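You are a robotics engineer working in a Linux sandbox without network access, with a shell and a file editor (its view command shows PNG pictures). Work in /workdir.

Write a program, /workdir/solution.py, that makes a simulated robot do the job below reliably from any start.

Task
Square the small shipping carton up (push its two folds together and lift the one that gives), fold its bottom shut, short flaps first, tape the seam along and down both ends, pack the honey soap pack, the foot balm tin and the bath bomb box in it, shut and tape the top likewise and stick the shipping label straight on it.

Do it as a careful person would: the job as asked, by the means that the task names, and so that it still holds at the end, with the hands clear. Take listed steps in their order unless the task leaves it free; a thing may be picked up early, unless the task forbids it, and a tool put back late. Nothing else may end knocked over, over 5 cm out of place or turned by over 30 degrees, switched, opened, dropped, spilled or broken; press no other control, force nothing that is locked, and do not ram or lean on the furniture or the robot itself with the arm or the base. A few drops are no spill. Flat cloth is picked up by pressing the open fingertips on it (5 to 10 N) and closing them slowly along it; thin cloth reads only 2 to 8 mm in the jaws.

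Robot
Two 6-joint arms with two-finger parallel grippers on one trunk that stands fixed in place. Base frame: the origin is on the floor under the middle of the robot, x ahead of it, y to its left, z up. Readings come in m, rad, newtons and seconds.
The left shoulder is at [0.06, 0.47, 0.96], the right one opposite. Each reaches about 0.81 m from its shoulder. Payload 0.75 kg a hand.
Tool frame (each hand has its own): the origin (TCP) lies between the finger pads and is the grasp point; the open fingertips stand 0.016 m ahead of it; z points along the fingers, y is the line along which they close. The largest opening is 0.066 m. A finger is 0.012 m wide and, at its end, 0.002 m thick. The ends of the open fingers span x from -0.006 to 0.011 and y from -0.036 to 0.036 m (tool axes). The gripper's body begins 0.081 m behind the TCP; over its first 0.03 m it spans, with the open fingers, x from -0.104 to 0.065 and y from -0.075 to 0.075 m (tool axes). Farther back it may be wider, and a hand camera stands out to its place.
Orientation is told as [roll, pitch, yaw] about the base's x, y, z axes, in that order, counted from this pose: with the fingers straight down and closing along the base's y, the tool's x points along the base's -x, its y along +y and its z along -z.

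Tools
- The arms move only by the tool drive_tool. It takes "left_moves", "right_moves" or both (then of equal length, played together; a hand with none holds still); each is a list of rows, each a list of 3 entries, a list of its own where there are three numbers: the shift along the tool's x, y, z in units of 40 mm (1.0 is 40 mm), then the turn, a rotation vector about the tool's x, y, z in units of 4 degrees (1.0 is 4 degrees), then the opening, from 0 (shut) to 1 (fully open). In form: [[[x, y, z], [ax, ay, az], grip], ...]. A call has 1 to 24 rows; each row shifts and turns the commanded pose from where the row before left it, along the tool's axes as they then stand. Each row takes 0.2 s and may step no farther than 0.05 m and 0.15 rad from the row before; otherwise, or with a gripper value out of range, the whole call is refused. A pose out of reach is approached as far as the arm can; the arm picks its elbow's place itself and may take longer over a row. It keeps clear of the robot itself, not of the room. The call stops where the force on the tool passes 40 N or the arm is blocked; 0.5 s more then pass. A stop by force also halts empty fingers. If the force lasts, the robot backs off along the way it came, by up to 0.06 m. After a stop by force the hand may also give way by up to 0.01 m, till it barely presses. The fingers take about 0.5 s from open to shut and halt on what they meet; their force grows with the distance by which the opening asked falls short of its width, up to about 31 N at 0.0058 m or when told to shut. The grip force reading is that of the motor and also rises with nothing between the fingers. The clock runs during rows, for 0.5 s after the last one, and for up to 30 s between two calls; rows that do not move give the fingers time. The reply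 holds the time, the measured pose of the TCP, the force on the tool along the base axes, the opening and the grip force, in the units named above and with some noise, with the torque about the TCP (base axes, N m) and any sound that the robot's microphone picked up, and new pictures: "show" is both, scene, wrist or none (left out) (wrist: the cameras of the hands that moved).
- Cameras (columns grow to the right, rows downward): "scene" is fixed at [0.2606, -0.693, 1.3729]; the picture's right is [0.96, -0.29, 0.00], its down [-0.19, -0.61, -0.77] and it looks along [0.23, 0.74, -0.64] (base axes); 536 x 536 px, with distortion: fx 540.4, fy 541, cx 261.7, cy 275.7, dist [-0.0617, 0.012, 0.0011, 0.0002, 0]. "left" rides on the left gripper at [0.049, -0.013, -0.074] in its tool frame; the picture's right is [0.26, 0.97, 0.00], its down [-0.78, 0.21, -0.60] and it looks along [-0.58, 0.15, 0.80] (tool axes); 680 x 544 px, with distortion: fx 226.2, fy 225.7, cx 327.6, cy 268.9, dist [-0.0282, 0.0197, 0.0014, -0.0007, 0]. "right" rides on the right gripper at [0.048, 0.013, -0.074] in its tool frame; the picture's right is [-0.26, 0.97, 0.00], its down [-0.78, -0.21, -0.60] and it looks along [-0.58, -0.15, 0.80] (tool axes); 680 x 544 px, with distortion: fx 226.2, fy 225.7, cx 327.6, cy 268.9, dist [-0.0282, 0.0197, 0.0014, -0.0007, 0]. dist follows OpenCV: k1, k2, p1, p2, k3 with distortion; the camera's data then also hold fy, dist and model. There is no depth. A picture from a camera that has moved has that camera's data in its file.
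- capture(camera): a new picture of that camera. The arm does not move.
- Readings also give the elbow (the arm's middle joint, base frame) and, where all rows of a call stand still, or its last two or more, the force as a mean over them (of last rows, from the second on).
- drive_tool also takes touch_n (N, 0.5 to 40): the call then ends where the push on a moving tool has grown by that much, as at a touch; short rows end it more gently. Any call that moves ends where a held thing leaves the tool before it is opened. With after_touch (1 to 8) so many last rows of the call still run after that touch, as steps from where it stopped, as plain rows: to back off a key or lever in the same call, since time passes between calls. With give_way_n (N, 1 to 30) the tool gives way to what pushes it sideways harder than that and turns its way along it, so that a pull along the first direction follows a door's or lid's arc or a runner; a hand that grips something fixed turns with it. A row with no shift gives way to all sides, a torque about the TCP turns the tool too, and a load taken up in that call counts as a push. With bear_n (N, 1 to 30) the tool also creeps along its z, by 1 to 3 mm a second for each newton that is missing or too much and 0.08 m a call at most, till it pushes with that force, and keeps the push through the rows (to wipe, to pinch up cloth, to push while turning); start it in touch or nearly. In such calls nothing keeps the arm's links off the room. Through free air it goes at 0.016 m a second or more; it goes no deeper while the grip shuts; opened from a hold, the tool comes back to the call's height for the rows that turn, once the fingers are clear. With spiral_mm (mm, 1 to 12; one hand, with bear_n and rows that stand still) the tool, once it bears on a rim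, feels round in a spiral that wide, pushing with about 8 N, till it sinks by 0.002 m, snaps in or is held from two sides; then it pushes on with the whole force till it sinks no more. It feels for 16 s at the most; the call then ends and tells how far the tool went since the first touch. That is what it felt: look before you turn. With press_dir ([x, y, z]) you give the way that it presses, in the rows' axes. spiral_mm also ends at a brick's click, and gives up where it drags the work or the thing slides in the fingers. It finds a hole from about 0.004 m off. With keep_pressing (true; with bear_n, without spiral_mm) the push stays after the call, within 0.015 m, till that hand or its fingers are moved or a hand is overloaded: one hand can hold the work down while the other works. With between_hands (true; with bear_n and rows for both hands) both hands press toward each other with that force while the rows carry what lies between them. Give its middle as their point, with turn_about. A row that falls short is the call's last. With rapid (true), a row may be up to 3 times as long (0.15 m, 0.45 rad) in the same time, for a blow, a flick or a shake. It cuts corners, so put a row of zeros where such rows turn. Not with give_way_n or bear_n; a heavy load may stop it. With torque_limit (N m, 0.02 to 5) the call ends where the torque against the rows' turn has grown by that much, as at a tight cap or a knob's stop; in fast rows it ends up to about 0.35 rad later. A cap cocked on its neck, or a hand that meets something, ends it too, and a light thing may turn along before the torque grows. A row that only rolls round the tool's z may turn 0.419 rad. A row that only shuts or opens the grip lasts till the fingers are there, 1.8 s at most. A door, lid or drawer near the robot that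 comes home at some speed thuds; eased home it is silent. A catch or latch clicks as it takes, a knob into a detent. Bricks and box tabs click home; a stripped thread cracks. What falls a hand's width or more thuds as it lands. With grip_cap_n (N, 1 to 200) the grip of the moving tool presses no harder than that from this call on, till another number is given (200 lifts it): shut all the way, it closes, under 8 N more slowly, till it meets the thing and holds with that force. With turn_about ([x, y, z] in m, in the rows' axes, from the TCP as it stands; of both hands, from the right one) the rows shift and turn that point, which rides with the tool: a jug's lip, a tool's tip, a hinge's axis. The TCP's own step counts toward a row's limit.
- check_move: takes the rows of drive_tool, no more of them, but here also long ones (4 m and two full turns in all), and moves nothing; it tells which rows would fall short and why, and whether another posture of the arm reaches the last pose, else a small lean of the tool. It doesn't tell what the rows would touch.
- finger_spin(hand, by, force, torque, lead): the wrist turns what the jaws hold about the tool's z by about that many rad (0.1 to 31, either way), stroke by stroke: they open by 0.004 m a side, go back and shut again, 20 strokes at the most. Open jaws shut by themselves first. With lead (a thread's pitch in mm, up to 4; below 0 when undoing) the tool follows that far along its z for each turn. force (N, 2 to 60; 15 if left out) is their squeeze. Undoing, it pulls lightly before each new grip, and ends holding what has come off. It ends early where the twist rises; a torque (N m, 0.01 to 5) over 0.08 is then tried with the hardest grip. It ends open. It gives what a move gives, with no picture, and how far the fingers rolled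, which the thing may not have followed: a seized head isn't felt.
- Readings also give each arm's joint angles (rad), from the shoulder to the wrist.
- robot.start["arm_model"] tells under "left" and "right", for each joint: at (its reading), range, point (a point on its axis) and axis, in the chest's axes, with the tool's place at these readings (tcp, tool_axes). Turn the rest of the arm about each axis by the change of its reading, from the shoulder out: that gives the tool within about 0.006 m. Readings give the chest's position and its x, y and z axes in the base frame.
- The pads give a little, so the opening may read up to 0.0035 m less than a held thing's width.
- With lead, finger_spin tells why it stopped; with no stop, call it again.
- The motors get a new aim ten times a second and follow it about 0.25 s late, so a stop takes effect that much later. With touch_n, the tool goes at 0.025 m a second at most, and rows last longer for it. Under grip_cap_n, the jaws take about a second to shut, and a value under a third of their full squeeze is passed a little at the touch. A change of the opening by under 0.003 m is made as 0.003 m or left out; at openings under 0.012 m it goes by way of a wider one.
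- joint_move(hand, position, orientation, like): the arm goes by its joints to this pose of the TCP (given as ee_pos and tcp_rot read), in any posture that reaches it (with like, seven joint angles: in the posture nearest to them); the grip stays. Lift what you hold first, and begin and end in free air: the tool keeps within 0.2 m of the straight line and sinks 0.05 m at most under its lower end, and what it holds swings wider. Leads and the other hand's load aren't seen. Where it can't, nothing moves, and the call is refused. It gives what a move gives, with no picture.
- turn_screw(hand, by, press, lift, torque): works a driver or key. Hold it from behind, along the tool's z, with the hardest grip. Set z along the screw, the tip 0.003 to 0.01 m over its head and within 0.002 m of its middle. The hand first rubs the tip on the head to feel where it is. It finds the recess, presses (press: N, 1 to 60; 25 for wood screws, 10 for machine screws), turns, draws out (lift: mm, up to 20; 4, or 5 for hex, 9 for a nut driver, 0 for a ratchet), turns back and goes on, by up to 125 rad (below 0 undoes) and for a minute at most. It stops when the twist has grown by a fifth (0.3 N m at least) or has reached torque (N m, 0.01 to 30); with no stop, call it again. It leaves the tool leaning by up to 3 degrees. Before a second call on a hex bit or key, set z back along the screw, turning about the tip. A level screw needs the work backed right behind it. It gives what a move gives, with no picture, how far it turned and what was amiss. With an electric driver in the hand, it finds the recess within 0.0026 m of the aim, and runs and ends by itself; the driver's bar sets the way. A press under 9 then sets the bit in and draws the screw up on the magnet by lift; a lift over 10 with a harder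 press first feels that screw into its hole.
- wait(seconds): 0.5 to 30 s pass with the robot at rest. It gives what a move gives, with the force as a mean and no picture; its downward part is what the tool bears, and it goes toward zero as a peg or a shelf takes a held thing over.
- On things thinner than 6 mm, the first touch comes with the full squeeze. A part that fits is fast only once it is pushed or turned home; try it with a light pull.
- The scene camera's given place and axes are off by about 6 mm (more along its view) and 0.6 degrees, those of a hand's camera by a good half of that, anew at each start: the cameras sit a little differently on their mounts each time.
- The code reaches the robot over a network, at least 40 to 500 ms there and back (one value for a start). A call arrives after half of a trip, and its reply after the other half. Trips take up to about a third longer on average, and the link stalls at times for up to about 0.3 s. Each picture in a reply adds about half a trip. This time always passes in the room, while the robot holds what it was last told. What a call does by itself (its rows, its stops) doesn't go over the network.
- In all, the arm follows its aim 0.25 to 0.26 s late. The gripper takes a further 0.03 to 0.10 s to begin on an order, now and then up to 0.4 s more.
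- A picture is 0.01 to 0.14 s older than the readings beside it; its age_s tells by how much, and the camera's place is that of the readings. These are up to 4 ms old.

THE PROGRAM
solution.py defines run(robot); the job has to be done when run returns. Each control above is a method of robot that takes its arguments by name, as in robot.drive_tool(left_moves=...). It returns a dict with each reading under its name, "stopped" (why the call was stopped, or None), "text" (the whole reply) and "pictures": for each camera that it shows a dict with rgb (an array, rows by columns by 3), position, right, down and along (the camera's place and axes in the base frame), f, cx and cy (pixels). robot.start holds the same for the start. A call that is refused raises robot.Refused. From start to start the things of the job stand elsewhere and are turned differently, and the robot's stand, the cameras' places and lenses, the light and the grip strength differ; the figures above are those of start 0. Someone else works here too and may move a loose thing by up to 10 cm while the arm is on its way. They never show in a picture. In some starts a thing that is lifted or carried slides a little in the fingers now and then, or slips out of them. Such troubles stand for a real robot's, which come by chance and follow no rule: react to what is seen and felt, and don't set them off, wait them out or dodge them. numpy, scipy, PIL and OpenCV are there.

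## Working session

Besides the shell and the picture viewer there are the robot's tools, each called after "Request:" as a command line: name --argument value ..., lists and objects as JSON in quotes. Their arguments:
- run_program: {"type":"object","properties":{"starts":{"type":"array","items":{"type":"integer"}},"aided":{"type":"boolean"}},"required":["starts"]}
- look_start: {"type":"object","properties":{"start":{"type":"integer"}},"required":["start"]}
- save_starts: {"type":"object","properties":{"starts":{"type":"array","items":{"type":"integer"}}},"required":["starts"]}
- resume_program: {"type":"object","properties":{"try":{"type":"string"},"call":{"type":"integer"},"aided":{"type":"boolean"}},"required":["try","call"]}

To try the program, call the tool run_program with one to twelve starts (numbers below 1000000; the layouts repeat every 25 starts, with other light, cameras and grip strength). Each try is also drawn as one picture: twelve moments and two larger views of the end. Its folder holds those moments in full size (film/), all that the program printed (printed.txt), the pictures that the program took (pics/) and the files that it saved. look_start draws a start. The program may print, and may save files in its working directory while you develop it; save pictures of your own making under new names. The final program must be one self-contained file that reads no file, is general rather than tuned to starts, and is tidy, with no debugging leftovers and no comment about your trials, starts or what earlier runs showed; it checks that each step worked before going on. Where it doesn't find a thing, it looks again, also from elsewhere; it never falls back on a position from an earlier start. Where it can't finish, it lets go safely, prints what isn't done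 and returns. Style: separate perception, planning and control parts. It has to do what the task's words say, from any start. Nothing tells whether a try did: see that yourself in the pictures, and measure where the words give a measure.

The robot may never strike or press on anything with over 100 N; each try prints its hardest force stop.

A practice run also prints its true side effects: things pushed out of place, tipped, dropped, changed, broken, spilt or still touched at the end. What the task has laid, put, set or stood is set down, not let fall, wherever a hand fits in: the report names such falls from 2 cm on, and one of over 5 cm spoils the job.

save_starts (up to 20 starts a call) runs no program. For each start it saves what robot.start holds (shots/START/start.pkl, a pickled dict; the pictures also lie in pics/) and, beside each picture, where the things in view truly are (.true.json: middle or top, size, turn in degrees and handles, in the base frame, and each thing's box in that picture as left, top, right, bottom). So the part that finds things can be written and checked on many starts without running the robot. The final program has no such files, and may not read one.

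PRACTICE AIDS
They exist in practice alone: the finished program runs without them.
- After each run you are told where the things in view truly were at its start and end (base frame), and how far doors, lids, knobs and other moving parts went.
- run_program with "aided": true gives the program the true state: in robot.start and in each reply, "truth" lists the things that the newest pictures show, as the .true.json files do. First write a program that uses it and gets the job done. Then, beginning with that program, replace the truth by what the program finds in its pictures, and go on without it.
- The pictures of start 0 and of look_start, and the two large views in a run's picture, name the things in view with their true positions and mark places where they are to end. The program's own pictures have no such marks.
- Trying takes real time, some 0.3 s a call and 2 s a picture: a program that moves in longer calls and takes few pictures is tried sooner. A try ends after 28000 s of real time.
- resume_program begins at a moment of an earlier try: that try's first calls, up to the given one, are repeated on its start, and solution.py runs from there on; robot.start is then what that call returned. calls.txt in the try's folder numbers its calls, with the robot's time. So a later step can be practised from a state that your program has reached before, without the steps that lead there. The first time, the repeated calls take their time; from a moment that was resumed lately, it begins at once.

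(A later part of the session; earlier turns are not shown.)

```bash
cd /workdir && cat src/d_plan.py
```

```text
from d_ways import *

# ======================================================================
# Planning: postures, ways through free air and choice among ways of working
# ======================================================================

AMPLE = 0.012
ENOUGH = 0.005
PARKING_LIFT, PACKING_LIFT = 0.1, 0.185
TILTS = (0, 20, -20, -38, 34, 50)
ASIDE, BETWEEN = np.array([0.5, 0.42]), np.array([0.38, 0.05])
DABS = ((0.03, 0), (0.0, 0), (-0.025, 0), (-0.048, 0), (0.048, 0))
ARRANGEMENTS = list(itertools.product((1, -1), repeat=2))
REST = np.array([5.0, -25.0, 110.0, 0.0, 85.0, -60.0]) * DEG
SURVEY = np.array([[45, 15, 85, 5, 60, 10], [70, -10, 100, -20, 70, 115], [65, 10, 110, -40, 80, -25],
                   [75, -20, 145, 85, -35, 90], [45, 15, 100, 160, -40, -5], [15, 0, 110, -155, -50, -20],
                   [35, 25, 70, -160, -90, 15], [-10, -5, 120, 0, 65, -90]]) * DEG


def leeway(qs):
    """How far a series of postures keeps from joint limits, jumps, a straight wrist and the own forearm, in m."""
    limits = 0.1 * np.minimum(qs - JOINT_MIN, JOINT_MAX - qs).min()
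    smooth = 0.03 * (1.5 - np.abs(np.diff(qs, axis=0)).max(initial=0))
    straight = 0.1 * (np.abs(qs[:, 4]).min() - 0.06)
    cramped = 0.1 * (2.2 - np.abs(qs[:, 4]) - 0.45 * np.maximum(0, np.sign(qs[:, 4]) * -np.cos(qs[:, 5]))).min()
    return min(limits, smooth, straight, cramped)


def sweep(linkage, first, last, width, held):
    """The blocks of an arm, and of what it holds, on the way from one posture to another."""
    found = []
    for q in np.linspace(first, last, 2 + int(np.abs(last - first).max() / (5 * DEG))):
        pose = linkage.forward(q)
        found += [arm_blocks(linkage, q, width), pose.p + held @ pose.R.T]
    return np.concatenate(found)


def halts(linkage, first, last):
    """Postures that cut a swing into pieces over which the hand keeps near a straight line."""
    places = np.array([linkage.forward(q).p for q in np.linspace(first, last, 9)])
    stray = np.linalg.norm(places - np.linspace(places[0], places[-1], 9), axis=1).max()
    if stray < 0.14 and places[:, 2].min() > places[[0, -1], 2].min() - 0.03:
        return [last]
    middle = (first + last) / 2
    return halts(linkage, first, middle) + halts(linkage, middle, last)


def ways_out(linkage, q):
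    """Postures above and behind a posture, by way of which it may be left or reached."""
    pose = linkage.forward(q)
    poses = [pose.but(0.06 * Z), pose.but(0.14 * Z), pose.back(0.06), pose.back(0.06).but(0.1 * Z)]
    found = [other for other in (linkage.nearest(p, q) for p in poses) if other is not None and np.abs(other - q).max() < 1.5]
    return [q] + found + [q - np.array([0, 0.35, 0, 0, 0, 0]), np.concatenate([[q[0] / 2, -0.3, 1.45], q[3:]])]


def route(linkage, start, goal, width, obstacles, held=NOTHING):
    """Postures by which the arm swings clear of the obstacles from one posture to another."""
    outs, ins = ways_out(linkage, start), ways_out(linkage, goal)
    paths = [[start, a, b, goal] for a in outs for b in ins]
    paths += [[start, a, middle, b, goal] for a in outs for b in ins for middle in (outs[-1], ins[-1])]
    paths.sort(key=lambda path: sum(0.3 + np.abs((b - a) * (2, 2, 2, 1, 1, 0.5)).max()
                                    for a, b in zip(path, path[1:]) if a is not b))
    known = {}

    def room(a, b):
        if (id(a), id(b)) not in known:
            known[id(a), id(b)] = clearance(sweep(linkage, a, b, width, held), obstacles)
        return known[id(a), id(b)]

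    tightest = min(room(start, start), room(goal, goal))
    for wanted in (0.025, 0.012, 0.004):
        for path in paths:
            if all(room(a, b) >= min(wanted, room(a, a) - 0.002, room(b, b) - 0.002) and room(b, b) >= min(wanted, tightest)
                   for a, b in zip(path, path[1:])):
                return [q for a, b in zip(path, path[1:]) if a is not b for q in halts(linkage, a, b)]
    raise Failed("no free way for the arm")


def spot_of(carton):
    return np.append(carton.middle[:2], carton.azimuth)


def apart(spot, other):
    return np.linalg.norm((spot - other) * (1, 1, 0.002))


class Stroke:
    """A way that a hand can follow: its postures, the blocks of the arm at each, and the least room it leaves.

    The partner is the other hand's stroke, and the places are those of the thing that is moved.
    """

    def __init__(self, room, hand=None, way=None, postures=None, blocks=None, partner=None, places=()):
        self.room, self.hand, self.way = room, hand, way
        self.postures, self.blocks, self.partner, self.places = postures, blocks, partner, places

    @property
    def hands(self):
        return {self.hand} | (set() if self.partner is None else self.partner.hands)

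    @property
    def swept(self):
        return np.concatenate([self.blocks.reshape(-1, 8, 3), NOTHING if self.partner is None else self.partner.swept]
                              + [place.blocks() for place in self.places])


def best(strokes, wanted=AMPLE):
    """The first stroke with the room that is wanted, or else the one with the most."""
    top = Stroke(-1.0)
    for stroke in strokes:
        top = max(top, stroke, key=lambda one: one.room)
        if top.room >= wanted:
            break
    return top


class Planner:
    """Chooses among ways, and chooses where the carton is to stand for them."""

    def __init__(self, world):
        self.world = world
        self.linkage = {hand: world.rig.linkage(hand) for hand in HANDS}
        self.fixed = np.concatenate([TRUNK, world.leaflet.blocks()])
        self.gun = gun_in_hand()
        self.floor, self.wariness = -1.0, 0.0

    def obstacles(self, moved):
        """The fixed things, and the loose ones but for the carton and those that are named as moved."""
        return np.concatenate([self.fixed] + [thing.bulk() for name, thing in self.world.things.items()
                                              if name not in ("carton", LABEL.name, *moved)])

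    def granted(self, hand, postures):
        """The room to the trunk as the robot reckons it from its uncorrected readings; it refuses to go where there is none."""
        return clearance(np.concatenate([body_blocks(Linkage(hand), q) for q in postures]), TRUNK) - self.wariness

    def strokes(self, hand, ways, near=NOTHING, partner=None, together=False, held=NOTHING, others=NOTHING, places=(), moved=()):
        """Strokes along the ways. The fingers may touch what is near; the partner moves along or has ended its way."""
        linkage, near, around = self.linkage[hand], np.concatenate([near, TABLE_TOP]), self.obstacles(moved)
        others = np.concatenate([around, others])
        for way in ways:
            slack = min([AMPLE if partner is None else partner.room] + [linkage.slack(pose) for pose in way])
            if slack <= max(self.floor, 0.0):
                yield Stroke(slack - AMPLE)
                continue
            for qs in np.unwrap([linkage.postures(pose) for pose in way], axis=0).swapaxes(0, 1):
                room = min(slack, leeway(qs))
                if room <= max(self.floor, 0.0):
                    yield Stroke(room - AMPLE)
                    continue
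                bodies = np.array([body_blocks(linkage, q) for q in qs])
                blocks = np.concatenate([bodies, [np.concatenate([finger_blocks(p), p.p + held @ p.R.T]) for p in way]], 1)
                room = min(room, clearance(blocks.reshape(-1, 8, 3), others, AMPLE),
                           clearance(bodies.reshape(-1, 8, 3), near, AMPLE) + 0.008)
                if room > self.floor and clearance(bodies.reshape(-1, 8, 3), TRUNK) < 0.04:
                    room = min(room, self.granted(hand, qs))
                if places and room > self.floor:
                    allowance = max(0.002, 0.008 - clearance(places[0].blocks(), around, AMPLE))
                    room = min(room, clearance(np.concatenate([place.blocks() for place in places]), around, AMPLE) + allowance)
                if partner is not None and room > self.floor:
                    pairs = zip(blocks, partner.blocks) if together else [(blocks.reshape(-1, 8, 3), partner.blocks[-1])]
                    room = min([room] + [clearance(a, b, 0.025) - 0.005 for a, b in pairs])
                yield Stroke(room, hand, way, qs, blocks, partner, places)

    def pair(self, first, second):
        """The best stroke of those that second gives for each of the first strokes as its partner."""
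        return best(stroke for one in first
                    for stroke in (second(one) if one.room > max(self.floor, 0.0) else [one]))

    def both(self, left_ways, right_ways, places):
        """The right hand's stroke, with the left hand's as its partner that moves along."""
        right_ways = list(right_ways)
        return self.pair(self.strokes("left", left_ways, places=places),
                         lambda left: self.strokes("right", right_ways, NOTHING, left, True, places=places))

    def watch(self, hand, point, obstacles):
        return best(self.strokes(hand, watch_ways(hand, point), others=obstacles + 0.03 * Z))

    def putting(self, hand, grip, lift, obstacles=NOTHING, moved=GOODS_NAMES):
        return best(self.strokes(hand, [[grip.but(lift * Z), grip]], others=obstacles, moved=moved))

    def transfer(self, good, goals, lift, obstacles, moved):
        """The stroke that takes one of the goods to the first goal, given with its grip, that a hand can bring it to."""
        picks = {}

        def strokes():
            for (goal, grip), hand in ((pair, hand) for pair in itertools.islice(goals, 700) for hand in HANDS):
                if self.putting(hand, grip, lift, obstacles, moved).room <= 0:
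                    continue
                for k, twin in sorted(enumerate(twins(good)), key=lambda one: -one[1].R[:, 0] @ goal.R[:, 0]):
                    pick = grip.carried(goal, twin)
                    key = hand, k, round(pick.R[2, 0], 2)
                    if key not in picks:
                        picks[key] = self.putting(hand, pick.but(width=OPEN), lift, obstacles, moved).room
                    if picks[key] > 0:
                        places = carry(twin, goal, lift)
                        yield from self.strokes(hand, [transfer_way(pick, places)], others=obstacles, places=places, moved=moved)

        return best(strokes(), ENOUGH)

    def arranging(self, carton, arrangement):
        """The room that the left hand has to bring the goods into the carton in an arrangement."""
        return min(max(self.putting("left", grip, PACKING_LIFT).room for _, grip in slots(carton, good, arrangement))
                   for good in GOODS)

    def arrangement(self, carton):
        return max(ARRANGEMENTS, key=lambda one: self.arranging(carton, one))

    def packing(self, carton):
        yield Stroke(self.arranging(carton, self.arrangement(carton)))

    def packing_in(self, good, carton, arrangement, moved=()):
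        return self.transfer(good, slots(carton, good, arrangement), PACKING_LIFT, carton.blocks(), [good.name, *moved])

    def free_places(self, good, near):
        """Places for one of the goods on the free table, the nearest to a point first."""
        spots = map(np.array, itertools.product(np.arange(0.22, 0.63, 0.025), np.arange(-0.15, 0.55, 0.025)))
        taken = np.concatenate([self.obstacles([good.name]), self.world.carton.blocks()])
        for spot, yaw in itertools.product(sorted(spots, key=lambda one: np.linalg.norm(one - near)), (0, 45, 90, 135)):
            if yaw < max(good.symmetry, 1):
                goal = good.centred(spot, about_z((azimuth_of(SHOULDER["left"][:2] - spot) + yaw) * DEG)).resting(TABLE + 0.002)
                if self.world.margin(goal.blocks()) > 0.02 and clearance(goal.blocks(), taken) > 0.03:
                    yield goal

    def putting_down(self, good, goals):
        grips = ((twin, grip_on(twin, tilt)) for goal in goals for tilt in TILTS for twin in twins(goal))
        return self.transfer(good, grips, PARKING_LIFT, self.world.carton.blocks(), [good.name])

    def parking(self, good, carton, moved):
        """The stroke that takes one of the goods to where it is out of the way and can be packed from later.

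        If no hand reaches both places, the stroke takes it to where the left hand can go on with it.
        """
        arrangement = self.arrangement(carton)
        aside = (goal for goal in self.free_places(good, ASIDE) if self.packing_in(goal, carton, arrangement, moved).room > ENOUGH)
        between = (goal for goal in self.free_places(good, BETWEEN) if np.linalg.norm(goal.p - good.p) > 0.05
                   and self.putting("left", grip_on(goal, 20).but(width=OPEN), PARKING_LIFT, moved=[good.name]).room > ENOUGH)
        direct = self.putting_down(good, itertools.islice(aside, 12))
        return direct if direct.room > 0 else self.putting_down(good, between)

    def drag(self, carton, goal):
        """The stroke that turns the flat carton toward a goal by one of its corners, or else shifts it there."""
        yaw = np.clip(goal.azimuth - carton.azimuth, -30, 30)
        corners = [np.array([x, 0, z]) for x in (0.165, -0.165) for z in (0.105, -0.105, 0.0)] if abs(yaw) > 2.5 else []
        turns = sorted(((trailing_places(carton, pin, share * yaw), pin) for pin in corners for share in (1, 0.5)),
                       key=lambda one: apart(spot_of(one[0][-1]) * (1, 1, 3), spot_of(goal) * (1, 1, 3)))
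        shifts = [(carry(carton, carton.centred(carton.middle + share * (goal.middle - carton.middle)), 0.0), along * X)
                  for share in (1, 0.5) for along in (0.0, 0.05, -0.05)]
        return best((stroke for places, pin in turns + shifts for hand in HANDS[::-1]
                     if min(self.world.margin(np.array([place.middle + place.R @ pin, place.middle])) for place in places) > 0.015
                     for stroke in self.strokes(hand, drag_ways(places, pin), places=places)), ENOUGH)

    def opening(self, carton):
        """The right hand's stroke that first opens the flat carton, with the left hand's stop as its partner."""
        return self.pair(self.strokes("left", [stop_way(carton)]),
                         lambda stop: self.strokes("right", [opening_way(carton)], partner=stop))

    def bending(self, carton):
        """The right hand's stroke that opens the carton wide, with the left hand's stop as its partner."""
        stop = best(self.strokes("left", [stop_way(carton) + stop_leaving_way(carton)]))
        stroke = best(self.strokes("right", [sum(bending_ways(carton), [])]))
        stroke.partner, stroke.room = stop, min(stroke.room, stop.room)
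        return stroke

    def lugging(self, carton, *goals, lift=0.0, flip=np.zeros(3)):
        """The stroke of a hand that takes the carton by a flap to the first of the goals that it can."""
        blocks, pinches = carton.blocks(), []
        for hand, side in (("left", NEAR), ("right", FAR), ("left", LEFT), ("right", RIGHT)):
            for way in pinch_ways(carton, side, (0.0, 0.025, -0.025), (0, 20, -20, 35, -35, 48, -48)):
                if (carton.flap(side) < 20 and best(self.strokes(hand, [way])).room > max(self.floor, 0.0)
                        and clearance(way[1].p + HAND_BODY @ way[1].R.T, blocks, 0.01) > 0.003):
                    pinches.append((hand, way))
        return best((stroke for goal in goals if pinches for places in [carry(carton, goal, lift, flip)] for hand, way in pinches
                     for stroke in self.strokes(hand, [lugging_way(way, places)], places=places)), 0.008)

    def caging(self, carton, goal):
        """Both hands slide the shut carton to a goal."""
        places = carry(carton, goal, 0.0)
        return self.both(*(corner_ways(places, hand, (45, 30, 60), 0.005, 7) for hand in HANDS), places)

    def moving(self, carton, goal):
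        """The stroke that brings the carton to a goal, or else the first of two that do."""
        mover = self.drag if carton.flat else self.caging if carton.shut else self.lugging
        direct = mover(carton, goal)
        if direct.room > ENOUGH / 2:
            return direct
        ends = spot_of(carton), spot_of(goal)
        shifts = itertools.product(np.arange(-0.12, 0.07, 0.03), np.arange(-0.12, 0.13, 0.04), range(-60, 61, 20))
        vias = (carton.placed(spot, spot[2]) for spot in sorted((np.mean(ends, 0) + shift for shift in shifts),
                                                                key=lambda one: sum(apart(one, end) ** 2 for end in ends)))
        for via in itertools.islice((via for via in vias if self.footing(via) > 0), 60):
            first = mover(carton, via)
            if first.room > ENOUGH / 2 and mover(via, goal).room > ENOUGH / 2:
                return first
        return direct

    def shaping(self, shapes, left, right):
        """Both hands pinch opposite flaps and take the carton through these shapes."""
        return self.both(shaping_ways(shapes, left), shaping_ways(shapes, right), shapes)

    def truing(self, carton):
        return self.shaping([carton, carton.bent(0, 90 + 2 * np.sign(90 - carton.fold)).centred(carton.middle)], NEAR, FAR)

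    def splaying(self, carton):
        start = carton.flap([LEFT, RIGHT])
        return self.shaping([carton.folded([LEFT, RIGHT], start + f * (-75 - start)) for f in steps(0, 1, 0.2)], LEFT, RIGHT)

    def turning(self, carton):
        """Both hands squeeze the carton and turn it over."""
        return best(self.both(*(corner_ways(places, hand, (20,), TURNING_AXIS, 12) for hand in HANDS), places)
                    for places in (turning_places(carton, sense) for sense in (1, -1)))

    def standing_up(self, carton, station):
        """The stroke that stands the lying carton up, at its station or else somewhere near."""
        nearby = (station.placed(carton.middle + (x, y, 0), carton.azimuth + yaw)
                  for yaw, x, y in itertools.product((30, 60, 0, -30), (0, -0.05), (0.05, 0, -0.05)))
        goals = [goal for goal in (station, *nearby) if self.footing(goal) > 0]
        return self.lugging(carton, *goals, lift=0.025, flip=-np.pi / 2 * X)

    def squaring(self, carton, station):
        yield self.opening(carton)
        yield self.bending(carton.bent(0, 20))
        slid = carton.at(carton.p - 0.03 * carton.R[:, 0])
        shapes = [place.bent(0, fold).blocks() for place in (carton, slid) for fold in (20, 60, 100, 135)]
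        yield Stroke(clearance(np.concatenate(shapes), self.obstacles(())) - 0.004)
        yield self.standing_up(slid.bent(0, 90), station)
        yield self.standing_up(carton.bent(0, 90), station)

    def short_flap(self, carton, side):
        """One hand pinches another flap, then the other hand hooks the short flap."""
        hand, brace = HANDS if side == NEAR else HANDS[::-1]
        hook = best(self.strokes(hand, [hook_way(carton, side)]))
        if hook.room <= max(self.floor, 0.0):
            return hook
        pinches = pinch_ways(carton, FAR, (0.04, 0.025)) if side == NEAR else pinch_ways(carton, LEFT, (0.06, 0.03, 0.0))
        return self.pair(self.strokes(brace, pinches, carton.blocks()),
                         lambda pinch: self.strokes(hand, [hook.way], partner=pinch))

    def long_flaps(self, carton):
        """One hand folds its flap and stays on it while the other folds its own. A pinch braces a first flap that is fresh."""
        near = carton.folded([RIGHT, LEFT], 90).blocks()
        first, second = sorted((("right", RIGHT), ("left", LEFT)), key=lambda one: carton.flap(one[1]) < BENT)

        def at(place):
            def forks(hand, side, partner=None):
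                return self.strokes(hand, fork_ways(carton, side, place), near, partner)

            pinches = self.strokes("left", pinch_ways(carton, LEFT, (-place,)), near)
            leading = best(forks(*first)) if carton.flap(first[1]) > BENT else self.pair(pinches, lambda one: forks(*first, one))
            return self.pair([leading], lambda one: forks(*second, one))

        return best(map(at, (0.0, -0.03)))

    def hold(self, carton):
        return best(self.strokes("left", hold_ways(carton), carton.folded(range(4), 90).blocks()))

    def taping(self, carton):
        """The gun's stroke from the far to the near end, as the gun was last seen to hang."""
        way = [pose for coming, rolling in tape_ways(carton, self.gun) for pose in coming + rolling]
        return best(self.strokes("right", [way], carton.blocks(), held=self.gun.bulk(), moved=[GUN.name]))

    def steady(self, carton, taping):
        """The left hand's stroke that holds the carton while the gun goes over its second half."""
        return best(self.strokes("left", steady_ways(carton), carton.blocks(), others=taping.blocks[10:].reshape(-1, 8, 3)))

    def fetching(self, gun):
        return best(self.strokes("right", gun_ways(gun), moved=[GUN.name]))

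    def peeling(self, label, carton):
        """The left hand's stroke that takes the label off the feeder, in a grip with which it can be laid, too."""
        def with_laying(stroke):
            if stroke.room > max(self.floor, 0.0):
                laying = self.laying(carton, label_in_hand(label, stroke.way[2]))
                stroke.room = min(stroke.room, laying.room, self.dabbing(carton, DABS[:1], laying).room if laying.way else 0.0)
            return stroke

        feeder = self.world.things[FEEDER.name].blocks()
        return best(map(with_laying, self.strokes("left", peeling_ways(label), feeder, others=carton.blocks(), moved=[FEEDER.name])), 0.008)

    def laying(self, carton, label):
        return best(self.strokes("left", [laying_way(carton, label)], carton.blocks()))

    def dabbing(self, carton, places, laying=None):
        """The right hand's stroke that presses the label on; the left hand may still hold it."""
        holder = NOTHING if laying is None else laying.blocks[-4:].reshape(-1, 8, 3)
        return best(self.strokes("right", dabbing_ways(carton, places), carton.blocks(), others=holder))

    def labelling(self, carton):
        yield self.dabbing(carton, DABS)
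        yield self.peeling(self.world.things[LABEL.name], carton)

    def short_flaps(self, carton):
        square = carton.bent(0, 90).centred(carton.middle)
        if carton.flap(FAR) < LEVEL:
            yield self.short_flap(square.folded(NEAR, 90), FAR)
        if carton.flap(NEAR) < LEVEL:
            yield self.short_flap(square, NEAR)
            yield self.truing(carton)

    def sealing(self, carton):
        shut = carton.folded(range(4), 90)
        taping = self.taping(shut)
        yield taping
        yield self.hold(shut)
        yield self.steady(shut, taping) if taping.way else taping
        if min(carton.flap([RIGHT, LEFT])) < BENT:
            yield self.long_flaps(carton.folded([FAR, NEAR], 90))

    def footing(self, carton):
        """The room that a standing carton has to the table's edges and to the fixed things."""
        blocks, overhang = carton.blocks(), 0.02 if carton.angles[5] < BENT else 0.045
        return min((self.world.margin(blocks[:4]) + overhang) / 2, clearance(blocks, self.obstacles(()), AMPLE))

    def room_for(self, carton, work, floor=-1.0):
        """The least room in a piece of work; the count stops as soon as it is down to the floor."""
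        self.floor, room = floor, self.footing(carton)
        strokes = work(carton)
        while room > floor and (stroke := next(strokes, None)):
            room = min(room, stroke.room)
        self.floor = -1.0
        return room

    def station(self, carton, work, azimuths):
        """The carton turned and shifted to a place nearby where the work has room, and that room."""
        def room_at(spot, floor):
            return self.room_for(carton.placed(spot, spot[2]), work, floor)

        top = here = spot_of(carton)
        room = self.room_for(carton, work)
        spots = list(map(np.array, itertools.product(np.arange(0.28, 0.58, 0.03), np.arange(-0.32, 0.2, 0.03), azimuths)))
        for size in (None, 0.015, 0.015, 0.008, 0.008):
            if size:
                spots = [top + np.array(step) * (size, size, 400 * size) for step in itertools.product((-1, 0, 1), repeat=3)]
            for spot in sorted(spots, key=lambda one: apart(one, here)):
                if room < 0.008 and (found := room_at(spot, floor := max(room, -0.03) + 0.0005)) > floor:
                    top, room = spot, found
        floor = min(room, 0.008) - 0.002
        for step in np.diag([0.01, 0.01, 3.0]):
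            up, down = (len(list(itertools.takewhile(lambda k: room_at(top + k * way, floor) > floor, (1, 2, 3))))
                        for way in (step, -step))
            top = top + step * (up - down) / 2
        return carton.placed(top, top[2]), room
```

```bash
cd /workdir && cat src/g_job.py
```

```text
from f_work import *

# ======================================================================
# The job, step by step
# ======================================================================

SQUARE = 68
ATTEMPTS = 5
OPENING_FORCES = (19, 22, 25, 16, 25)
RIPS_ON_AN_END = 2
EMPTY = 0.012
LYING_AZIMUTHS = (-110, -100, -90, -80, -70, -60)
SEALING_AZIMUTHS = (-20, -28, -36, -44, -52)


class Job(Worker):
    """Each step starts from what is known of the things, so that it can be taken up again after a failure."""

    def __init__(self, robot):
        super().__init__(robot)
        self.gun_home = self.arrangement = None

    def square_up(self):
        for force in OPENING_FORCES:
            if self.carton.flat:
                self.bring(lambda carton: self.plan.squaring(carton, self.folding_station), LYING_AZIMUTHS)
                stroke = self.ready("carton", self.plan.opening)
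                with self.changing(self.carton.bent(0, 20), self.carton.bent(0, 40)):
                    self.open_out(stroke, force)
            elif self.carton.fold < SQUARE:
                stroke = self.ready("carton", self.plan.bending)
                slid = self.carton.at(self.carton.p - 0.025 * self.carton.R[:, 0])
                with self.changing(slid.bent(0, 90), self.carton.bent(0, 65), self.carton.bent(0, 40)):
                    self.bend(stroke)
            else:
                return
        raise Failed("the carton does not stay open")

    def open_out(self, stroke, force):
        """Push the two folds together, and lift the far one."""
        self.follow(stroke, 1, step=0.006)
        found = self.control.press(left=-10 * Z, right=-13 * Z)
        _, _, outside, *way = (pose.but(found["right"]) for pose in opening_way(self.carton, force))
        self.control.follow(step=0.008, hold=1, right=outside)
        self.control.follow(step=0.008, right=way, left=bracing(stop_pose(self.carton, 70).but(found["left"]), way))
        self.control.follow(left=stroke.partner.way[0], right=way[-1].but(0.04 * Z))

    def bend(self, stroke):
        """Open the carton far beyond square, so that it springs back to square."""
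        carton = self.carton
        half, square, beyond = bending_ways(carton)
        self.follow(stroke, 1, step=0.006)
        found = self.control.press(left=-8 * Z)["left"]
        stop, *leaving = (pose.but(found) for pose in stop_leaving_way(carton))
        first = stop_pose(carton, 70).but(found) if carton.fold < 45 else stop
        self.control.follow(step=0.01, right=half[2:], left=bracing(first, half[2:]))
        self.control.follow(step=0.01, angle=0.15, right=square, left=bracing(stop, square))
        found = self.control.press(0.008, right=beyond[0].push - square[-1].push)["right"]
        self.control.follow(left=leaving)
        self.control.follow(step=0.008, right=[pose.but(found) for pose in beyond])

    def stand_up(self):
        """Stand the squared carton on its top flaps."""
        def standing_up(carton):
            return self.plan.standing_up(carton, self.folding_station)

        for _ in range(3):
            if self.carton.R[2, 2] > 0.9:
                return
            if standing_up(self.carton).room <= 0:
                self.bring(lambda carton: iter([standing_up(carton)]), LYING_AZIMUTHS)
            stroke = self.ready("carton", standing_up)
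            with self.changing(stroke.places[-1]):
                self.lug(stroke)
        raise Failed("the carton does not stand")

    def fold_short_flaps(self):
        for _ in range(6):
            sides = [side for side in (NEAR, FAR) if self.carton.flap(side) < LEVEL]
            if not sides:
                return
            self.bring(self.plan.short_flaps, FOLDING_AZIMUTHS)
            if len(sides) == 2 and abs(self.carton.fold - 90) > 3:
                stroke = self.ready("carton", self.plan.truing)
                with self.changing(stroke.places[-1].bent(0, 90)):
                    self.lug(stroke)
            else:
                stroke = self.ready("carton", lambda carton: self.plan.short_flap(carton, sides[0]))
                with self.changing(self.carton.folded(sides[0], 90)):
                    self.hook(stroke)
                self.note(self.carton.folded(sides[0], short_flap_angle(self.carton, sides[0], self.views)))
        raise Failed("the short flaps do not stay down")

    def crease(self, hand, way, braced=True):
        """Push a flap over; the other hand holds against it."""
        brace = {OTHER[hand]: bracing(self.arm[OTHER[hand]].pose, way)} if braced else {}
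        self.control.steer(unit((way[3].tip - way[0].tip) * (1, 1, 0)), **{hand: way}, **brace)
        self.control.follow(step=0.008, **{one: poses[-1] for one, poses in {hand: way, **brace}.items()})

    def hook(self, stroke):
        hand, brace = stroke.hand, stroke.partner
        self.pinch(brace)
        grip = self.arm[brace.hand].pose
        self.crease(hand, stroke.way[1:])
        self.control.wait(4)
        back = [pose.but(push=(0, 0, 0)) for pose in stroke.way[-2::-1]]
        self.control.follow(**{hand: back, brace.hand: bracing(grip, back)})
        self.control.grip(**{brace.hand: PINCH_OPENING})
        self.control.follow(**{brace.hand: brace.way[0]})

    def fold_long_flaps(self):
        for _ in range(3):
            if self.carton.shut:
                return
            self.bring(self.plan.sealing, SEALING_AZIMUTHS)
            stroke = self.ready("carton", self.plan.long_flaps)
            with self.changing(*(self.carton.folded(sides, AJAR) for sides in ([RIGHT, LEFT], RIGHT, LEFT))):
                self.fork(stroke.partner.partner, stroke.partner, stroke)
        raise Failed("the long flaps do not stay down")

    def fork(self, pinch, first, second):
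        """Fold one long flap and then the other, and keep both down for a while."""
        if pinch:
            self.pinch(pinch)
        self.crease(first.hand, first.way[1:], braced=pinch is not None)
        self.control.press(0.006, **{first.hand: -8 * Z})
        if pinch:
            self.control.grip(left=PINCH_OPENING)
            self.control.follow(left=pinch.way[0])
        self.busy.add(first.hand)
        self.begin(second)
        self.crease(second.hand, second.way[1:])
        self.control.press(0.006, **{second.hand: -6 * Z})
        self.control.wait(4)
        self.busy.clear()
        self.control.follow(step=0.01, **{one.hand: one.way[-1].back(0.08).but(push=(0, 0, 0)) for one in (first, second)})

    def fetch_gun(self):
        arm, (_, grip, high) = self.arm["right"], self.ready(GUN.name, self.plan.fetching).way
        self.gun_home = self.gun_home or self.world.things[GUN.name]
        self.control.follow(step=0.01, right=grip)
        self.control.grip(right=0.0)
        self.check_grip("right", GUN_HANDLE)
        self.held["right"], self.way_back["right"] = self.plan.gun, self.plan.fetching(self.gun_home)
        arm.load = GUN_HALF_LIFTED
        self.control.follow(step=0.01, right=grip.but(0.08 * Z, 0.0))
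        arm.load = GUN_LIFTED
        self.control.follow(step=0.012, right=high.but(width=0.0))
        self.check_grip("right", GUN_HANDLE)

    def stow_gun(self):
        """See to it that the gun lies where it was first taken from, also if it has slipped out of the hand."""
        for _ in range(3):
            if "right" in self.held:
                self.put_back("right")
            gun = self.note(confirm(self.gun_home, self.look(*CAMERAS)) or self.find(self.gun_home))
            if np.linalg.norm(gun.blocks() - self.gun_home.blocks(), axis=-1).max() < 0.04:
                return
            self.fetch_gun()
        raise Failed("the tape gun is not in its place")

    def sight_gun(self):
        """Bring the gun upright to the carton's far end, and see how it hangs in the hand."""
        for _ in range(3):
            gun, stroke = self.plan.gun, self.plan.taping(self.carton.folded(range(4), 90))
            self.make_way(stroke)
            self.begin(stroke)
            self.busy, hand = {"right"}, self.arm["right"].now
            self.held["right"] = self.plan.gun = gun_in_view(gun, hand, self.watch(gun.carried(ORIGIN, hand).p + 0.04 * Z))
            if self.plan.room_for(self.carton, self.plan.sealing) <= 0:
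                raise Failed("the seam is out of reach as the tape gun hangs")
            if np.linalg.norm(self.plan.gun.p - gun.p) < 0.02:
                return
        raise Failed("the tape gun does not stay put in the hand")

    def set_roller(self, leg):
        """Bring the roller onto the card for a leg of the taping stroke; the way over which it is to roll."""
        coming, rolling = tape_ways(self.carton, self.held["right"])[leg]
        self.control.follow(step=0.012, right=coming)
        self.control.press(0.035, right=rolling[0].push)
        way = unit(rolling[0].push)
        found = way * ((self.arm["right"].pose.p - rolling[0].p) @ way)
        gun = self.held["right"]
        self.held["right"] = gun.at(gun.p - found @ rolling[0].R)
        return [pose.but(found) for pose in rolling]

    def roll_end(self, leg):
        """Roll the tape onto an end wall; until it has been heard to unwind far enough, go over it again and harder."""
        before = self.control.rips
        way = self.set_roller(leg)
        for harder, poses in ((1.0, way), (1.3, way[::-1] + way)):
            self.control.follow(step=0.005, right=[pose.but(push=harder * pose.push) for pose in poses])
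            if self.control.rips - before >= RIPS_ON_AN_END:
                return

    def tape(self):
        """Hold the long flaps shut, and roll the tape up the far end, along the seam and down the near end."""
        self.bring(self.plan.sealing, SEALING_AZIMUTHS)
        self.fetch_gun()
        self.sight_gun()
        hold = self.ready("carton", self.plan.hold)
        self.follow(hold, slice(1, None), step=0.006)
        self.control.press(0.008, left=-16 * Z)
        self.busy = set(HANDS)
        self.outcomes = (self.carton.folded([RIGHT, LEFT], AJAR),)
        carton = self.find(self.carton.folded(range(4), 90))
        steady = self.plan.steady(carton, self.plan.taping(carton))
        self.roll_end(0)
        top = self.set_roller(1)
        self.control.follow(step=0.007, right=top[:2])
        self.busy = {"right"}
        self.control.follow(left=hold.way[0])
        self.begin(steady)
        self.follow(steady, slice(1, None), step=0.01)
        self.control.press(0.008, left=-12 * Z)
        for pose in top[2:]:
            self.control.follow(step=0.007, right=pose)
        self.roll_end(2)
        self.control.follow(step=0.012, right=tape_ways(carton, self.held["right"])[3][0])
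        self.control.follow(left=steady.way[1::-1])
        self.busy.clear()

    def finish_seam(self):
        """Put the gun away and look at the seam; where it is bare, tape it again."""
        for _ in range(3):
            self.stow_gun()
            self.find(self.carton.folded([RIGHT, LEFT], 90), self.carton.folded([RIGHT, LEFT], AJAR))
            if min(self.carton.flap([RIGHT, LEFT])) > LEVEL and untaped(self.carton, self.views) < 0.35:
                self.gun_home, self.outcomes = None, ()
                return
            self.tape()
        raise Failed("the tape does not lie on the seam")

    def turn_over(self):
        for _ in range(3):
            if not self.carton.shut:
                return
            self.bring(lambda carton: iter([self.plan.turning(carton)]), (-65, -50, -35, -20))
            stroke = self.ready("carton", self.plan.turning)
            with self.changing(stroke.places[-1].upended()):
                self.clamp(stroke)
        raise Failed("the carton does not turn over")

    def splay(self):
        """Bend the long flaps outward, to make room for the hand."""
        for _ in range(3):
            if max(self.carton.flap([RIGHT, LEFT])) < -25:
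                return
            self.bring(lambda carton: iter([self.plan.splaying(carton)]), (-60, -45, -30, -15, 0))
            stroke = self.ready("carton", self.plan.splaying)
            with self.changing(self.carton.folded([RIGHT, LEFT], SPLAYED)):
                self.lug(stroke)
        raise Failed("the long flaps do not stay open")

    def pack_one(self, name):
        def planning(good):
            return self.plan.packing_in(good, self.carton, self.arrangement)

        def packing(carton):
            yield Stroke(self.plan.arranging(carton, self.arrangement))
            yield self.plan.packing_in(self.world.things[name], carton, self.arrangement)

        if planning(self.world.things[name]).room <= 0 and not self.parked(self.world.things[name]):
            self.park(name)
        self.bring(packing, PACKING_AZIMUTHS, self.packing_station)
        good = self.move_good(name, planning)
        from_above = self.look(*HANDS)
        self.find_carton()
        if shows_inside(self.carton, good, from_above + self.views):
            del self.world.things[name]
        else:
            self.find(*good.resting().lies())

    def pack(self):
        self.splay()
        self.arrangement = self.arrangement or self.plan.arrangement(self.packing_station)
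        for name in 2 * GOODS_NAMES:
            if name in self.world.things:
                self.pack_one(name)
        if set(GOODS_NAMES) & set(self.world.things):
            raise Failed("not all goods are in the carton")

    def lay_label(self):
        self.world.take_label(self.find(self.world.things[LABEL.name]))
        self.bring(self.plan.labelling, (-45, -30, -15, 0, -60))
        peel = self.ready(LABEL.name, lambda label: self.plan.peeling(label, self.carton))
        self.control.follow(step=0.008, left=peel.way[1:3])
        self.control.grip(left=0.0)
        self.control.follow(step=0.006, left=[pose.but(width=0.0) for pose in peel.way[3:]])
        self.held["left"] = label_in_hand(self.world.things[LABEL.name], peel.way[2])
        lay = self.plan.laying(self.carton, self.held["left"])
        self.begin(lay)
        self.control.follow(step=0.005, left=lay.way[1:-3])
        self.busy.add("left")
        self.dab(self.plan.dabbing(self.carton, DABS[:1], lay), stay=True)
        self.let_go("left", lay.way[-3].width)
        self.control.follow(step=0.005, left=lay.way[-3:])
        self.busy.clear()
        self.control.follow(right=self.arm["right"].pose.but(0.03 * Z, push=(0, 0, 0)))

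    def press_label(self):
        self.rest("left")
        self.dab(self.plan.dabbing(self.carton, DABS))
        label = self.find(label_place(self.carton)).carried(label_place(self.carton), ORIGIN)
        if abs(wrap(azimuth_of(label.R[:, 0]), 180)) > 8 or np.linalg.norm(label.p) > 0.04:
            raise Failed("the label does not lie straight on the carton")

    def dab(self, stroke, stay=False):
        self.begin(stroke)
        for above, spot in zip(stroke.way[1::3], stroke.way[2::3]):
            self.control.follow(step=0.01, right=[above, spot])
            self.control.press(0.008, right=-8 * Z)
            if not stay:
                self.control.follow(right=above)

    def free_hands(self):
        """Let go of the work, back off from it, and put back what is still held."""
        self.busy.clear()
        self.control.wait(1)
        for hand, arm in self.arm.items():
            if hand not in self.held or arm.width < EMPTY:
                self.let_go(hand, max(arm.pose.width, min(arm.width + 0.02, OPEN)))
            with contextlib.suppress(Failed):
                self.control.follow(**{hand: arm.now.back(0.03).but(0.03 * Z, arm.pose.width)})
        for hand in list(self.held):
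            self.put_back(hand)

    def recover(self):
        """After a failure, see where the carton and the things that were in the hands have got to."""
        handled = [self.world.things[thing.name] for thing in self.held.values()]
        self.free_hands()
        if self.plan:
            self.find_carton()
        for thing in handled:
            if thing.name in GOODS_NAMES and self.arrangement and shows_inside(self.carton, thing, self.views):
                del self.world.things[thing.name]
            else:
                self.find(*thing.lies())

    def withdraw(self):
        self.free_hands()
        self.rest(*HANDS)

    def steps(self):
        closing = [("fold the short flaps", self.fold_short_flaps), ("fold the long flaps", self.fold_long_flaps),
                   ("tape the seam", self.tape), ("put the gun back and check the seam", self.finish_seam)]
        return ([("find the things", self.survey), ("make room", self.clear_table),
                 ("square the carton up", self.square_up), ("stand it up", self.stand_up)]
                + [(words + " of the bottom", step) for words, step in closing]
                + [("turn the carton over", self.turn_over), ("pack the goods", self.pack)]
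                + [(words + " of the top", step) for words, step in closing]
                + [("lay the label on the carton", self.lay_label), ("press the label on", self.press_label),
                   ("take the hands away", lambda: self.rest(*HANDS))])

    def attempt(self, words, step):
        """Whether a step comes off, if need be after getting free of a failure."""
        for attempt in range(ATTEMPTS):
            try:
                if attempt:
                    self.recover()
                step()
                return True
            except (Failed, self.control.robot.Refused) as failure:
                print(f"Trouble in the step '{words}': {failure}")
                if self.plan and "robot's body" in str(failure):
                    self.plan.wariness += 0.006
        return False


def run(robot):
    job = Job(robot)
    steps = job.steps()
    for done, (words, step) in enumerate(steps):
        if not job.attempt(words, step):
            job.attempt("let go", job.withdraw)
            print("Not done: " + "; ".join(words for words, _ in steps[done:]))
            return
    print("The carton is packed, taped and labelled.")
```

```bash
cd /workdir && cat dev/dry.py dev/devjob.py; cat dev/why.py | head -60
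```

```text
"""kinematic dry run of the whole job with belief as perception"""
import sys; sys.path.insert(0,'/workdir/dev')
from mock import *
from worlds import world
import f_work,g_job,traceback
from g_job import *
def f(c): return f'({c.middle[0]*100:.0f},{c.middle[1]*100:.0f}'+(f',{c.azimuth:.0f})' if c.name=='carton' else ')')
class Dry(Job):
    def look(s,*c): s.control.robot.pics+=len(c); return []
    def survey(s):
        s.rest(*HANDS); s.world=world(s.layout); s.plan=Planner(s.world); s.choose_stations()
    def check_grip(s,*a): pass
    def move_good(s,name,p): r=super().move_good(name,p); s.log.append(name[:2]+f(r)); return r
    def drag(s,k): super().drag(k); s.log.append('drag'+f(k.places[-1]))
    def lug(s,k): super().lug(k); s.log.append(('two' if k.partner else 'lug')+f(k.places[-1]))
    def clamp(s,k): super().clamp(k); s.log.append('clamp'+f(k.places[-1]))
f_work.locate=lambda g,v:g[0]; f_work.confirm=lambda t,v:t; g_job.gun_in_view=lambda g,h,v:g; g_job.untaped=lambda c,v:0; g_job.confirm=f_work.confirm; g_job.shows_inside=lambda *a:True
def one(n):
    m=Mock(n); j=Dry(m); m.control=j.control; j.layout=n; j.log=[]; t0=time.time()
    try:
        for words,step in j.steps():
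            t1=time.time(); step(); j.log.append('|'+(f'{time.time()-t1:.0f}s' if time.time()-t1>15 else ''))
        res='OK'
    except Exception as e:
        res=f'FAIL {words}: {e} '+'<'.join(f'{x.name}:{x.lineno}' for x in traceback.extract_tb(e.__traceback__)[:0:-1])+' carton'+f(j.carton)
    pickle.dump((j.world,j.arrangement,j.folding_station,j.packing_station),open(f'/tmp/w{n}.pkl','wb'))
    print(n,res,f'cpu {time.time()-t0:.0f} sim {m.t:.0f}','S'+f(j.folding_station),'P'+f(j.packing_station),'' if 'Q' in sys.argv else ' '.join(j.log),flush=True)
if __name__=='__main__':
    import multiprocessing as mp
    mp.Pool(2).map(one,[int(a) for a in sys.argv[1:] if a.isdigit()] or range(25),1)
"""the real Job with logging against the truth, checkpoints and a stop"""
import sys,os,glob,pickle,time,traceback,warnings; warnings.filterwarnings('ignore')
sys.path.insert(0,'/workdir/dev')
from tr import truth
import f_work,g_job,c_see,e_ctl
from g_job import *
_log=open('log.txt','a',buffering=1)
def log(*a): print(*a,file=_log)
def mm(v): return '['+' '.join('%.0f'%x for x in np.atleast_1d(v)*1e3)+']'
def ints(v): return '['+' '.join('%.0f'%x for x in np.atleast_1d(v))+']'
LIMIT=2400
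TRACE=set()
class Spy:
    where=None
    def __init__(s,robot): s.robot=robot; s.start=robot.start; s.Refused=robot.Refused; s.n=0; s.time=robot.start['time']; s.truth={}; s.last=robot.start
    def __getattr__(s,name):
        def call(**k):
            try: r=getattr(s.robot,name)(**k); s.n+=1
            except s.Refused as e: log('      REFUSED',name,str(e)[:200]); raise
            if 'time' in r: s.time=r['time']; s.last=r
            if s.time-s.start['time']>LIMIT: raise RuntimeError('dev time limit')
            if name=='capture': s.truth.update(truth(r.get('truth')))
            else: s.truth={}
            if r.get('heard'): log('      heard',r['heard'],'#%d'%s.n,s.where(r) if s.where else '')
            if 'out of reach' in r.get('text',''): log('      SHORT',re.findall('.*out of reach.*',r['text']))
            if r.get('stopped'): log('      STOP',r['stopped'][:90],'#%d'%s.n,*(f"{h}{mm(r[h+'_ee_pos'])} F{ints(r[h+'_ft_force'])}" for h in HANDS))
            return r
        return call
NAMES={'tape gun':'blue tape gun','label':'shipping label'}
def against(thing,T):
    if thing is None: return 'None'
    if thing.name!='carton':
        t=T.get(NAMES.get(thing.name,thing.name)); p=thing.p+(thing.R@[-.1415,.0505,0] if thing.name==GUN.name else 0)
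        o=f'{thing.name[:9]} {mm(p)} {azimuth_of(thing.R[:,0]):.0f}'
        return o+(f" err{mm(p-t['centre'])} yaw {t['yaw']} tilt {t['tilt']}" if t else '')
    o=f'carton {mm(thing.middle)} az{thing.azimuth:.1f} {ints(thing.angles[:5])}'
    C=thing.blocks().mean(1); W=[np.array(t['centre']) for k,t in T.items() if k=='C' or k.endswith(' wall')]
    if W:
        E=np.array([C[np.linalg.norm(C[:4]-w,axis=1).argmin()]-w for w in W]); o+=f' err{mm(E.mean(0))}~{np.linalg.norm(E-E.mean(0),axis=1).max()*1e3:.0f}'
        A={}
        for k,t in T.items():
            if k.endswith(' flap'):
                H=[thing.wall(i)[0]+s*HINGE_HEIGHT[i]*thing.R[:,2] for s in (1,-1) for i in range(4)]
                A[int(np.linalg.norm(np.array(H)-t['pivot'],axis=1).argmin())]=t['now']
        g=lambda r:' '.join('%.0f'%A[i] if i in A else '?' for i in r)
        o+=f" true fold {T.get('C left wall',{}).get('now','?')} [{g(range(4))}] [{g(range(4,8))}] yaw {T.get('C',{}).get('yaw','?')} tilt {T.get('C',{}).get('tilt','?')}"
    return o
class DevControl(Control):
    verbose=False
    def tell(s,tag,hands):
        o=f'    {tag} #{s.robot.n}'
        for h in hands:
            a=s.arm[h]; o+=f' {h[0].upper()}{mm(a.now.p)} lag{mm(a.lag)} a{np.linalg.norm(turn_vector(a.now.R.T@a.pose.R))/DEG:.1f} w{a.width*1e3:.1f} F{ints(a.force)}'
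        log(o)
    def follow(s,step=0.02,angle=0.1,hold=0,**ways):
        f=sys._getframe(1)
        while f.f_code.co_name in ('follow','grip','pinch') : f=f.f_back
        name=f.f_code.co_name; e_ctl.ROWS_PER_CALL=2 if name+'/2' in TRACE else 24
        if name in TRACE and all(isinstance(w,list) for w in ways.values()):
            for k,poses in enumerate(zip(*ways.values())):
                super().follow(step,angle,0,**dict(zip(ways,poses))); s.tell(f'  {name}.{k}',ways); s.job.peek()
            return
        super().follow(step,angle,hold,**ways)
        if name=='steer':
            if name in TRACE: s.tell('  steer '+' '.join(ints(s.arm[h].pose.push) for h in ways),ways); s.job.peek()
        elif name not in ('begin','settle','press'): s.tell(f'{name}:{f.f_lineno}',ways)
    def press(s,*a,**k):
        r=super().press(*a,**k); s.tell('press '+' '.join(mm(v) for v in r.values()),k); return r
class DevJob(Job):
    def __init__(s,robot):
        f_work.Control=DevControl; super().__init__(Spy(robot)); s.spy=s.control.robot
        s.control.job=s
        def where(r):
            if 'right' not in s.held: return ''
            g=s.held['right'].carried(ORIGIN,s.arm['right'].linkage.forward(np.delete(r['right_joint angles'],2)))
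            return 'roller'+mm((g.p-seam_point(s.carton))@s.carton.R)
        s.spy.where=where
        def wrap_(mod,name):
            real=getattr(c_see,name)
            def call(*a):
                t0=time.process_time(); r=real(*a); views=a[-1]
                shown=r.carried(ORIGIN,a[1]) if name=='gun_in_view' else r
                log(f'  {name} #{s.spy.n} t{s.spy.time:.0f}',against(shown,s.spy.truth),'' if r is None else f'agree {agreement(shown,views):.2f}',f'{time.process_time()-t0:.0f}s')
                if r is None: log('     expected',against(a[0][0] if name=='locate' else a[0],s.spy.truth))
                with open('looks.pkl','ab') as f: pickle.dump((name,s.spy.n,a[:-1],[(v.camera,v.q,v.call,v.table_hue,v.known) for v in views],s.world.rig.errors,dict(s.spy.truth),r),f)
                return r
            setattr(mod,name,call)
        wrap_(f_work,'locate'); wrap_(f_work,'confirm'); wrap_(g_job,'confirm'); wrap_(g_job,'gun_in_view')
        def tell(name):
            real=getattr(c_see,name)
            def call(*a): r=real(*a); log(f'  {name} {r:.2f}'); return r
            setattr(g_job,name,call)
        tell('short_flap_angle'); tell('untaped'); tell('shows_inside')
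    def peek(s,camera='scene'):
        s.spy.capture(camera=camera); log('        ',against(s.carton,s.spy.truth).split(' err')[-1],*[against(t.carried(ORIGIN,s.arm[h].now),s.spy.truth) for h,t in s.held.items()])
    def set_roller(s,leg):
        r=super().set_roller(leg); log('    roller in hand',mm(s.held['right'].p)); s.peek(); return r
    def look(s,*cameras):
        views=super().look(*cameras)
        for k,v in enumerate(views): v.call=s.spy.n-len(views)+1+k
        return views
    def survey(s):
        super().survey(); T=truth(s.spy.start.get('truth'))
        for t in s.world.things.values(): log('  ',against(t,T))
        log('   edge %.2f leaflet'%-s.world.margin(np.array([0.0,-0.1,0])),mm(s.world.leaflet.p),'offsets',(s.world.rig.errors[[*range(6),*range(18,24)]]/DEG).round(1),'seal',mm(s.folding_station.middle[:2]),round(s.folding_station.azimuth),'pack',mm(s.packing_station.middle[:2]),round(s.packing_station.azimuth))
    def ready(s,name,planning):
        k=super().ready(name,planning); log(f'  ready for {sys._getframe(1).f_code.co_name} #{s.spy.n} {k.hand} room {k.room*1e3:.0f}',(f'to {mm(k.places[-1].middle)} {azimuth_of(k.places[-1].R[:,0]):.0f}' if k.places else '')); s.save(s.k); return k
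    def find(s,*g):
        r=super().find(*g); s.save(s.k); return r
    def save(s,k):
        state={n:v for n,v in vars(s).items() if n not in ('control','spy','views')}
        with open('state.pkl','ab') as f: pickle.dump((s.spy.n,s.spy.time,s.spy.last['right_ee_pos'],s.spy.last['left_ee_pos'],k,state),f)
    def restore(s):
        st=s.spy.start
        for name in sorted(glob.glob('/workdir/runs/*/state.pkl'),reverse=True):
            hit=None
            with open(name,'rb') as f:
                while True:
                    try: n,t,r,l,k,state=pickle.load(f)
                    except Exception: break
                    if -0.06<st['time']-t<8 and np.allclose(r,st['right_ee_pos'],atol=1e-3) and np.allclose(l,st['left_ee_pos'],atol=1e-3): hit=n,k,state
            if hit:
                n,k,state=hit; vars(s).update(state); s.control.arm=s.arm; s.spy.n=n; gun=getattr(s.plan,'gun',None); s.plan=Planner(s.world); s.plan.gun=gun or s.plan.gun
                if 'gun_stroke' in state: s.world.things['feeder']=s.world.feeder; k+=(k>6)+(k>11)+(k>12); s.gun_home=s.world.things[GUN.name] if s.held else None; s.way_back['right']=s.gun_stroke and s.plan.fetching(s.world.things[GUN.name])
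                log('restored',name,n,k); return k
        raise RuntimeError('no checkpoint')
def go(robot,stop=None,tries=2,job=DevJob,limit=2400,trace=()):
    global LIMIT; LIMIT=limit; TRACE.update(trace)
    j=job(robot); first=j.restore() if robot.start['time']>0 else 0; words=''
    try:
        for k,(words,step) in list(enumerate(j.steps()))[first:]:
            j.k=k
            if k: j.save(k)
            if k==stop: break
            log(f'== {k} {words} #{j.spy.n} t{j.spy.time:.0f} cpu{time.process_time():.0f}')
            for attempt in range(tries):
                try:
                    if attempt: j.recover()
                    step(); break
                except (Failed,robot.Refused) as e:
                    if j.plan and "robot's body" in str(e): j.plan.wariness+=0.006
                    log('!! FAILED',e,' < '.join(f'{x.name}:{x.lineno}' for x in traceback.extract_tb(e.__traceback__)[:0:-1]),f'#{j.spy.n}')
            else: print('gave up at',words); break
        log(f'== end #{j.spy.n} t{j.spy.time:.0f} cpu{time.process_time():.0f}')
    except Exception: log(traceback.format_exc()); print('crash at',words)
"""which constraint binds"""
import sys; sys.path.insert(0,'/workdir/dev')
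from top import *
from d_plan import *
NAMES=['rail','cube','block','mount','wrist','fore']
def why(P,hand,way,near=NOTHING,held=NOTHING,tag=''):
    L=P.linkage[hand]; sl=[L.slack(p) for p in way]
    if min(sl)<0: print(tag,hand,'slack',(np.array(sl)*1e3).round()); return
    for qs in np.unwrap([L.postures(p) for p in way],axis=0).swapaxes(0,1):
        lim=np.minimum(qs-JOINT_MIN,JOINT_MAX-qs).min(0)
        if lim.min()<-0.3: print(tag,hand,'  limits q%d %.0f'%(lim.argmin()+1,lim.min()/DEG)); continue
        B=np.array([body_blocks(L,q) for q in qs]); C=np.array([[clearance(b[None],np.concatenate([near,TABLE_TOP])) for b in bb] for bb in B]); i,j=np.unravel_index(C.argmin(),C.shape)
        A=np.concatenate([B.reshape(-1,8,3)]+[np.concatenate([finger_blocks(p),p.p+held@p.R.T]) for p in way])
        print(tag,hand,f'slack {min(sl)*1e3:.0f} leeway {leeway(qs)*1e3:.0f} (lim q{lim.argmin()+1} {lim.min()/DEG:.0f}, q5 {qs[:,4].min()/DEG:.0f}..{qs[:,4].max()/DEG:.0f} q4 {qs[:,3].min()/DEG:.0f}..{qs[:,3].max()/DEG:.0f} q6 {qs[:,5].min()/DEG:.0f}..{qs[:,5].max()/DEG:.0f}) near {C.min()*1e3:.0f} {NAMES[j]}@{i}/{len(way)} trunk {clearance(A,TRUNK)*1e3:.0f} leaflet {clearance(A,P.world.leaflet.blocks())*1e3:.0f} feeder {clearance(A,P.world.things['feeder'].blocks())*1e3:.0f}')
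def closing(P,c):
    shut=c.folded(range(4),90)
    for w in hold_ways(shut): why(P,'left',w,shut.blocks(),tag='hold')
    for w in hook_ways(c,FAR): why(P,'right',w,c.folded(FAR,170).blocks(),tag='hookF')
    for w in hook_ways(c,NEAR): why(P,'left',w,c.folded([NEAR,FAR],[170,90]).blocks(),tag='hookN')
    g=gun_in_hand(); why(P,'right',sum(tape_ways(shut,g),[]),shut.blocks(),g.bulk(),'tape')
    for w in steady_ways(shut): why(P,'left',w,shut.blocks(),tag='steady')
    for w in fork_ways(c,LEFT,0): why(P,'left',w,shut.blocks(),tag='forkL')
    for w in fork_ways(c,RIGHT,0): why(P,'right',w,shut.blocks(),tag='forkR')
BOTTOM=Carton().bent(0,90); TOP=Carton().bent(0,90).bent([5,6,7,8],90).folded([0,1],-35)
if __name__=='__main__':
    s,x,y,az=map(float,sys.argv[1:5]); P=Planner(world(int(s)))
    closing(P,(TOP if sys.argv[5:] else BOTTOM).standing(np.array([x,y]),az))
```

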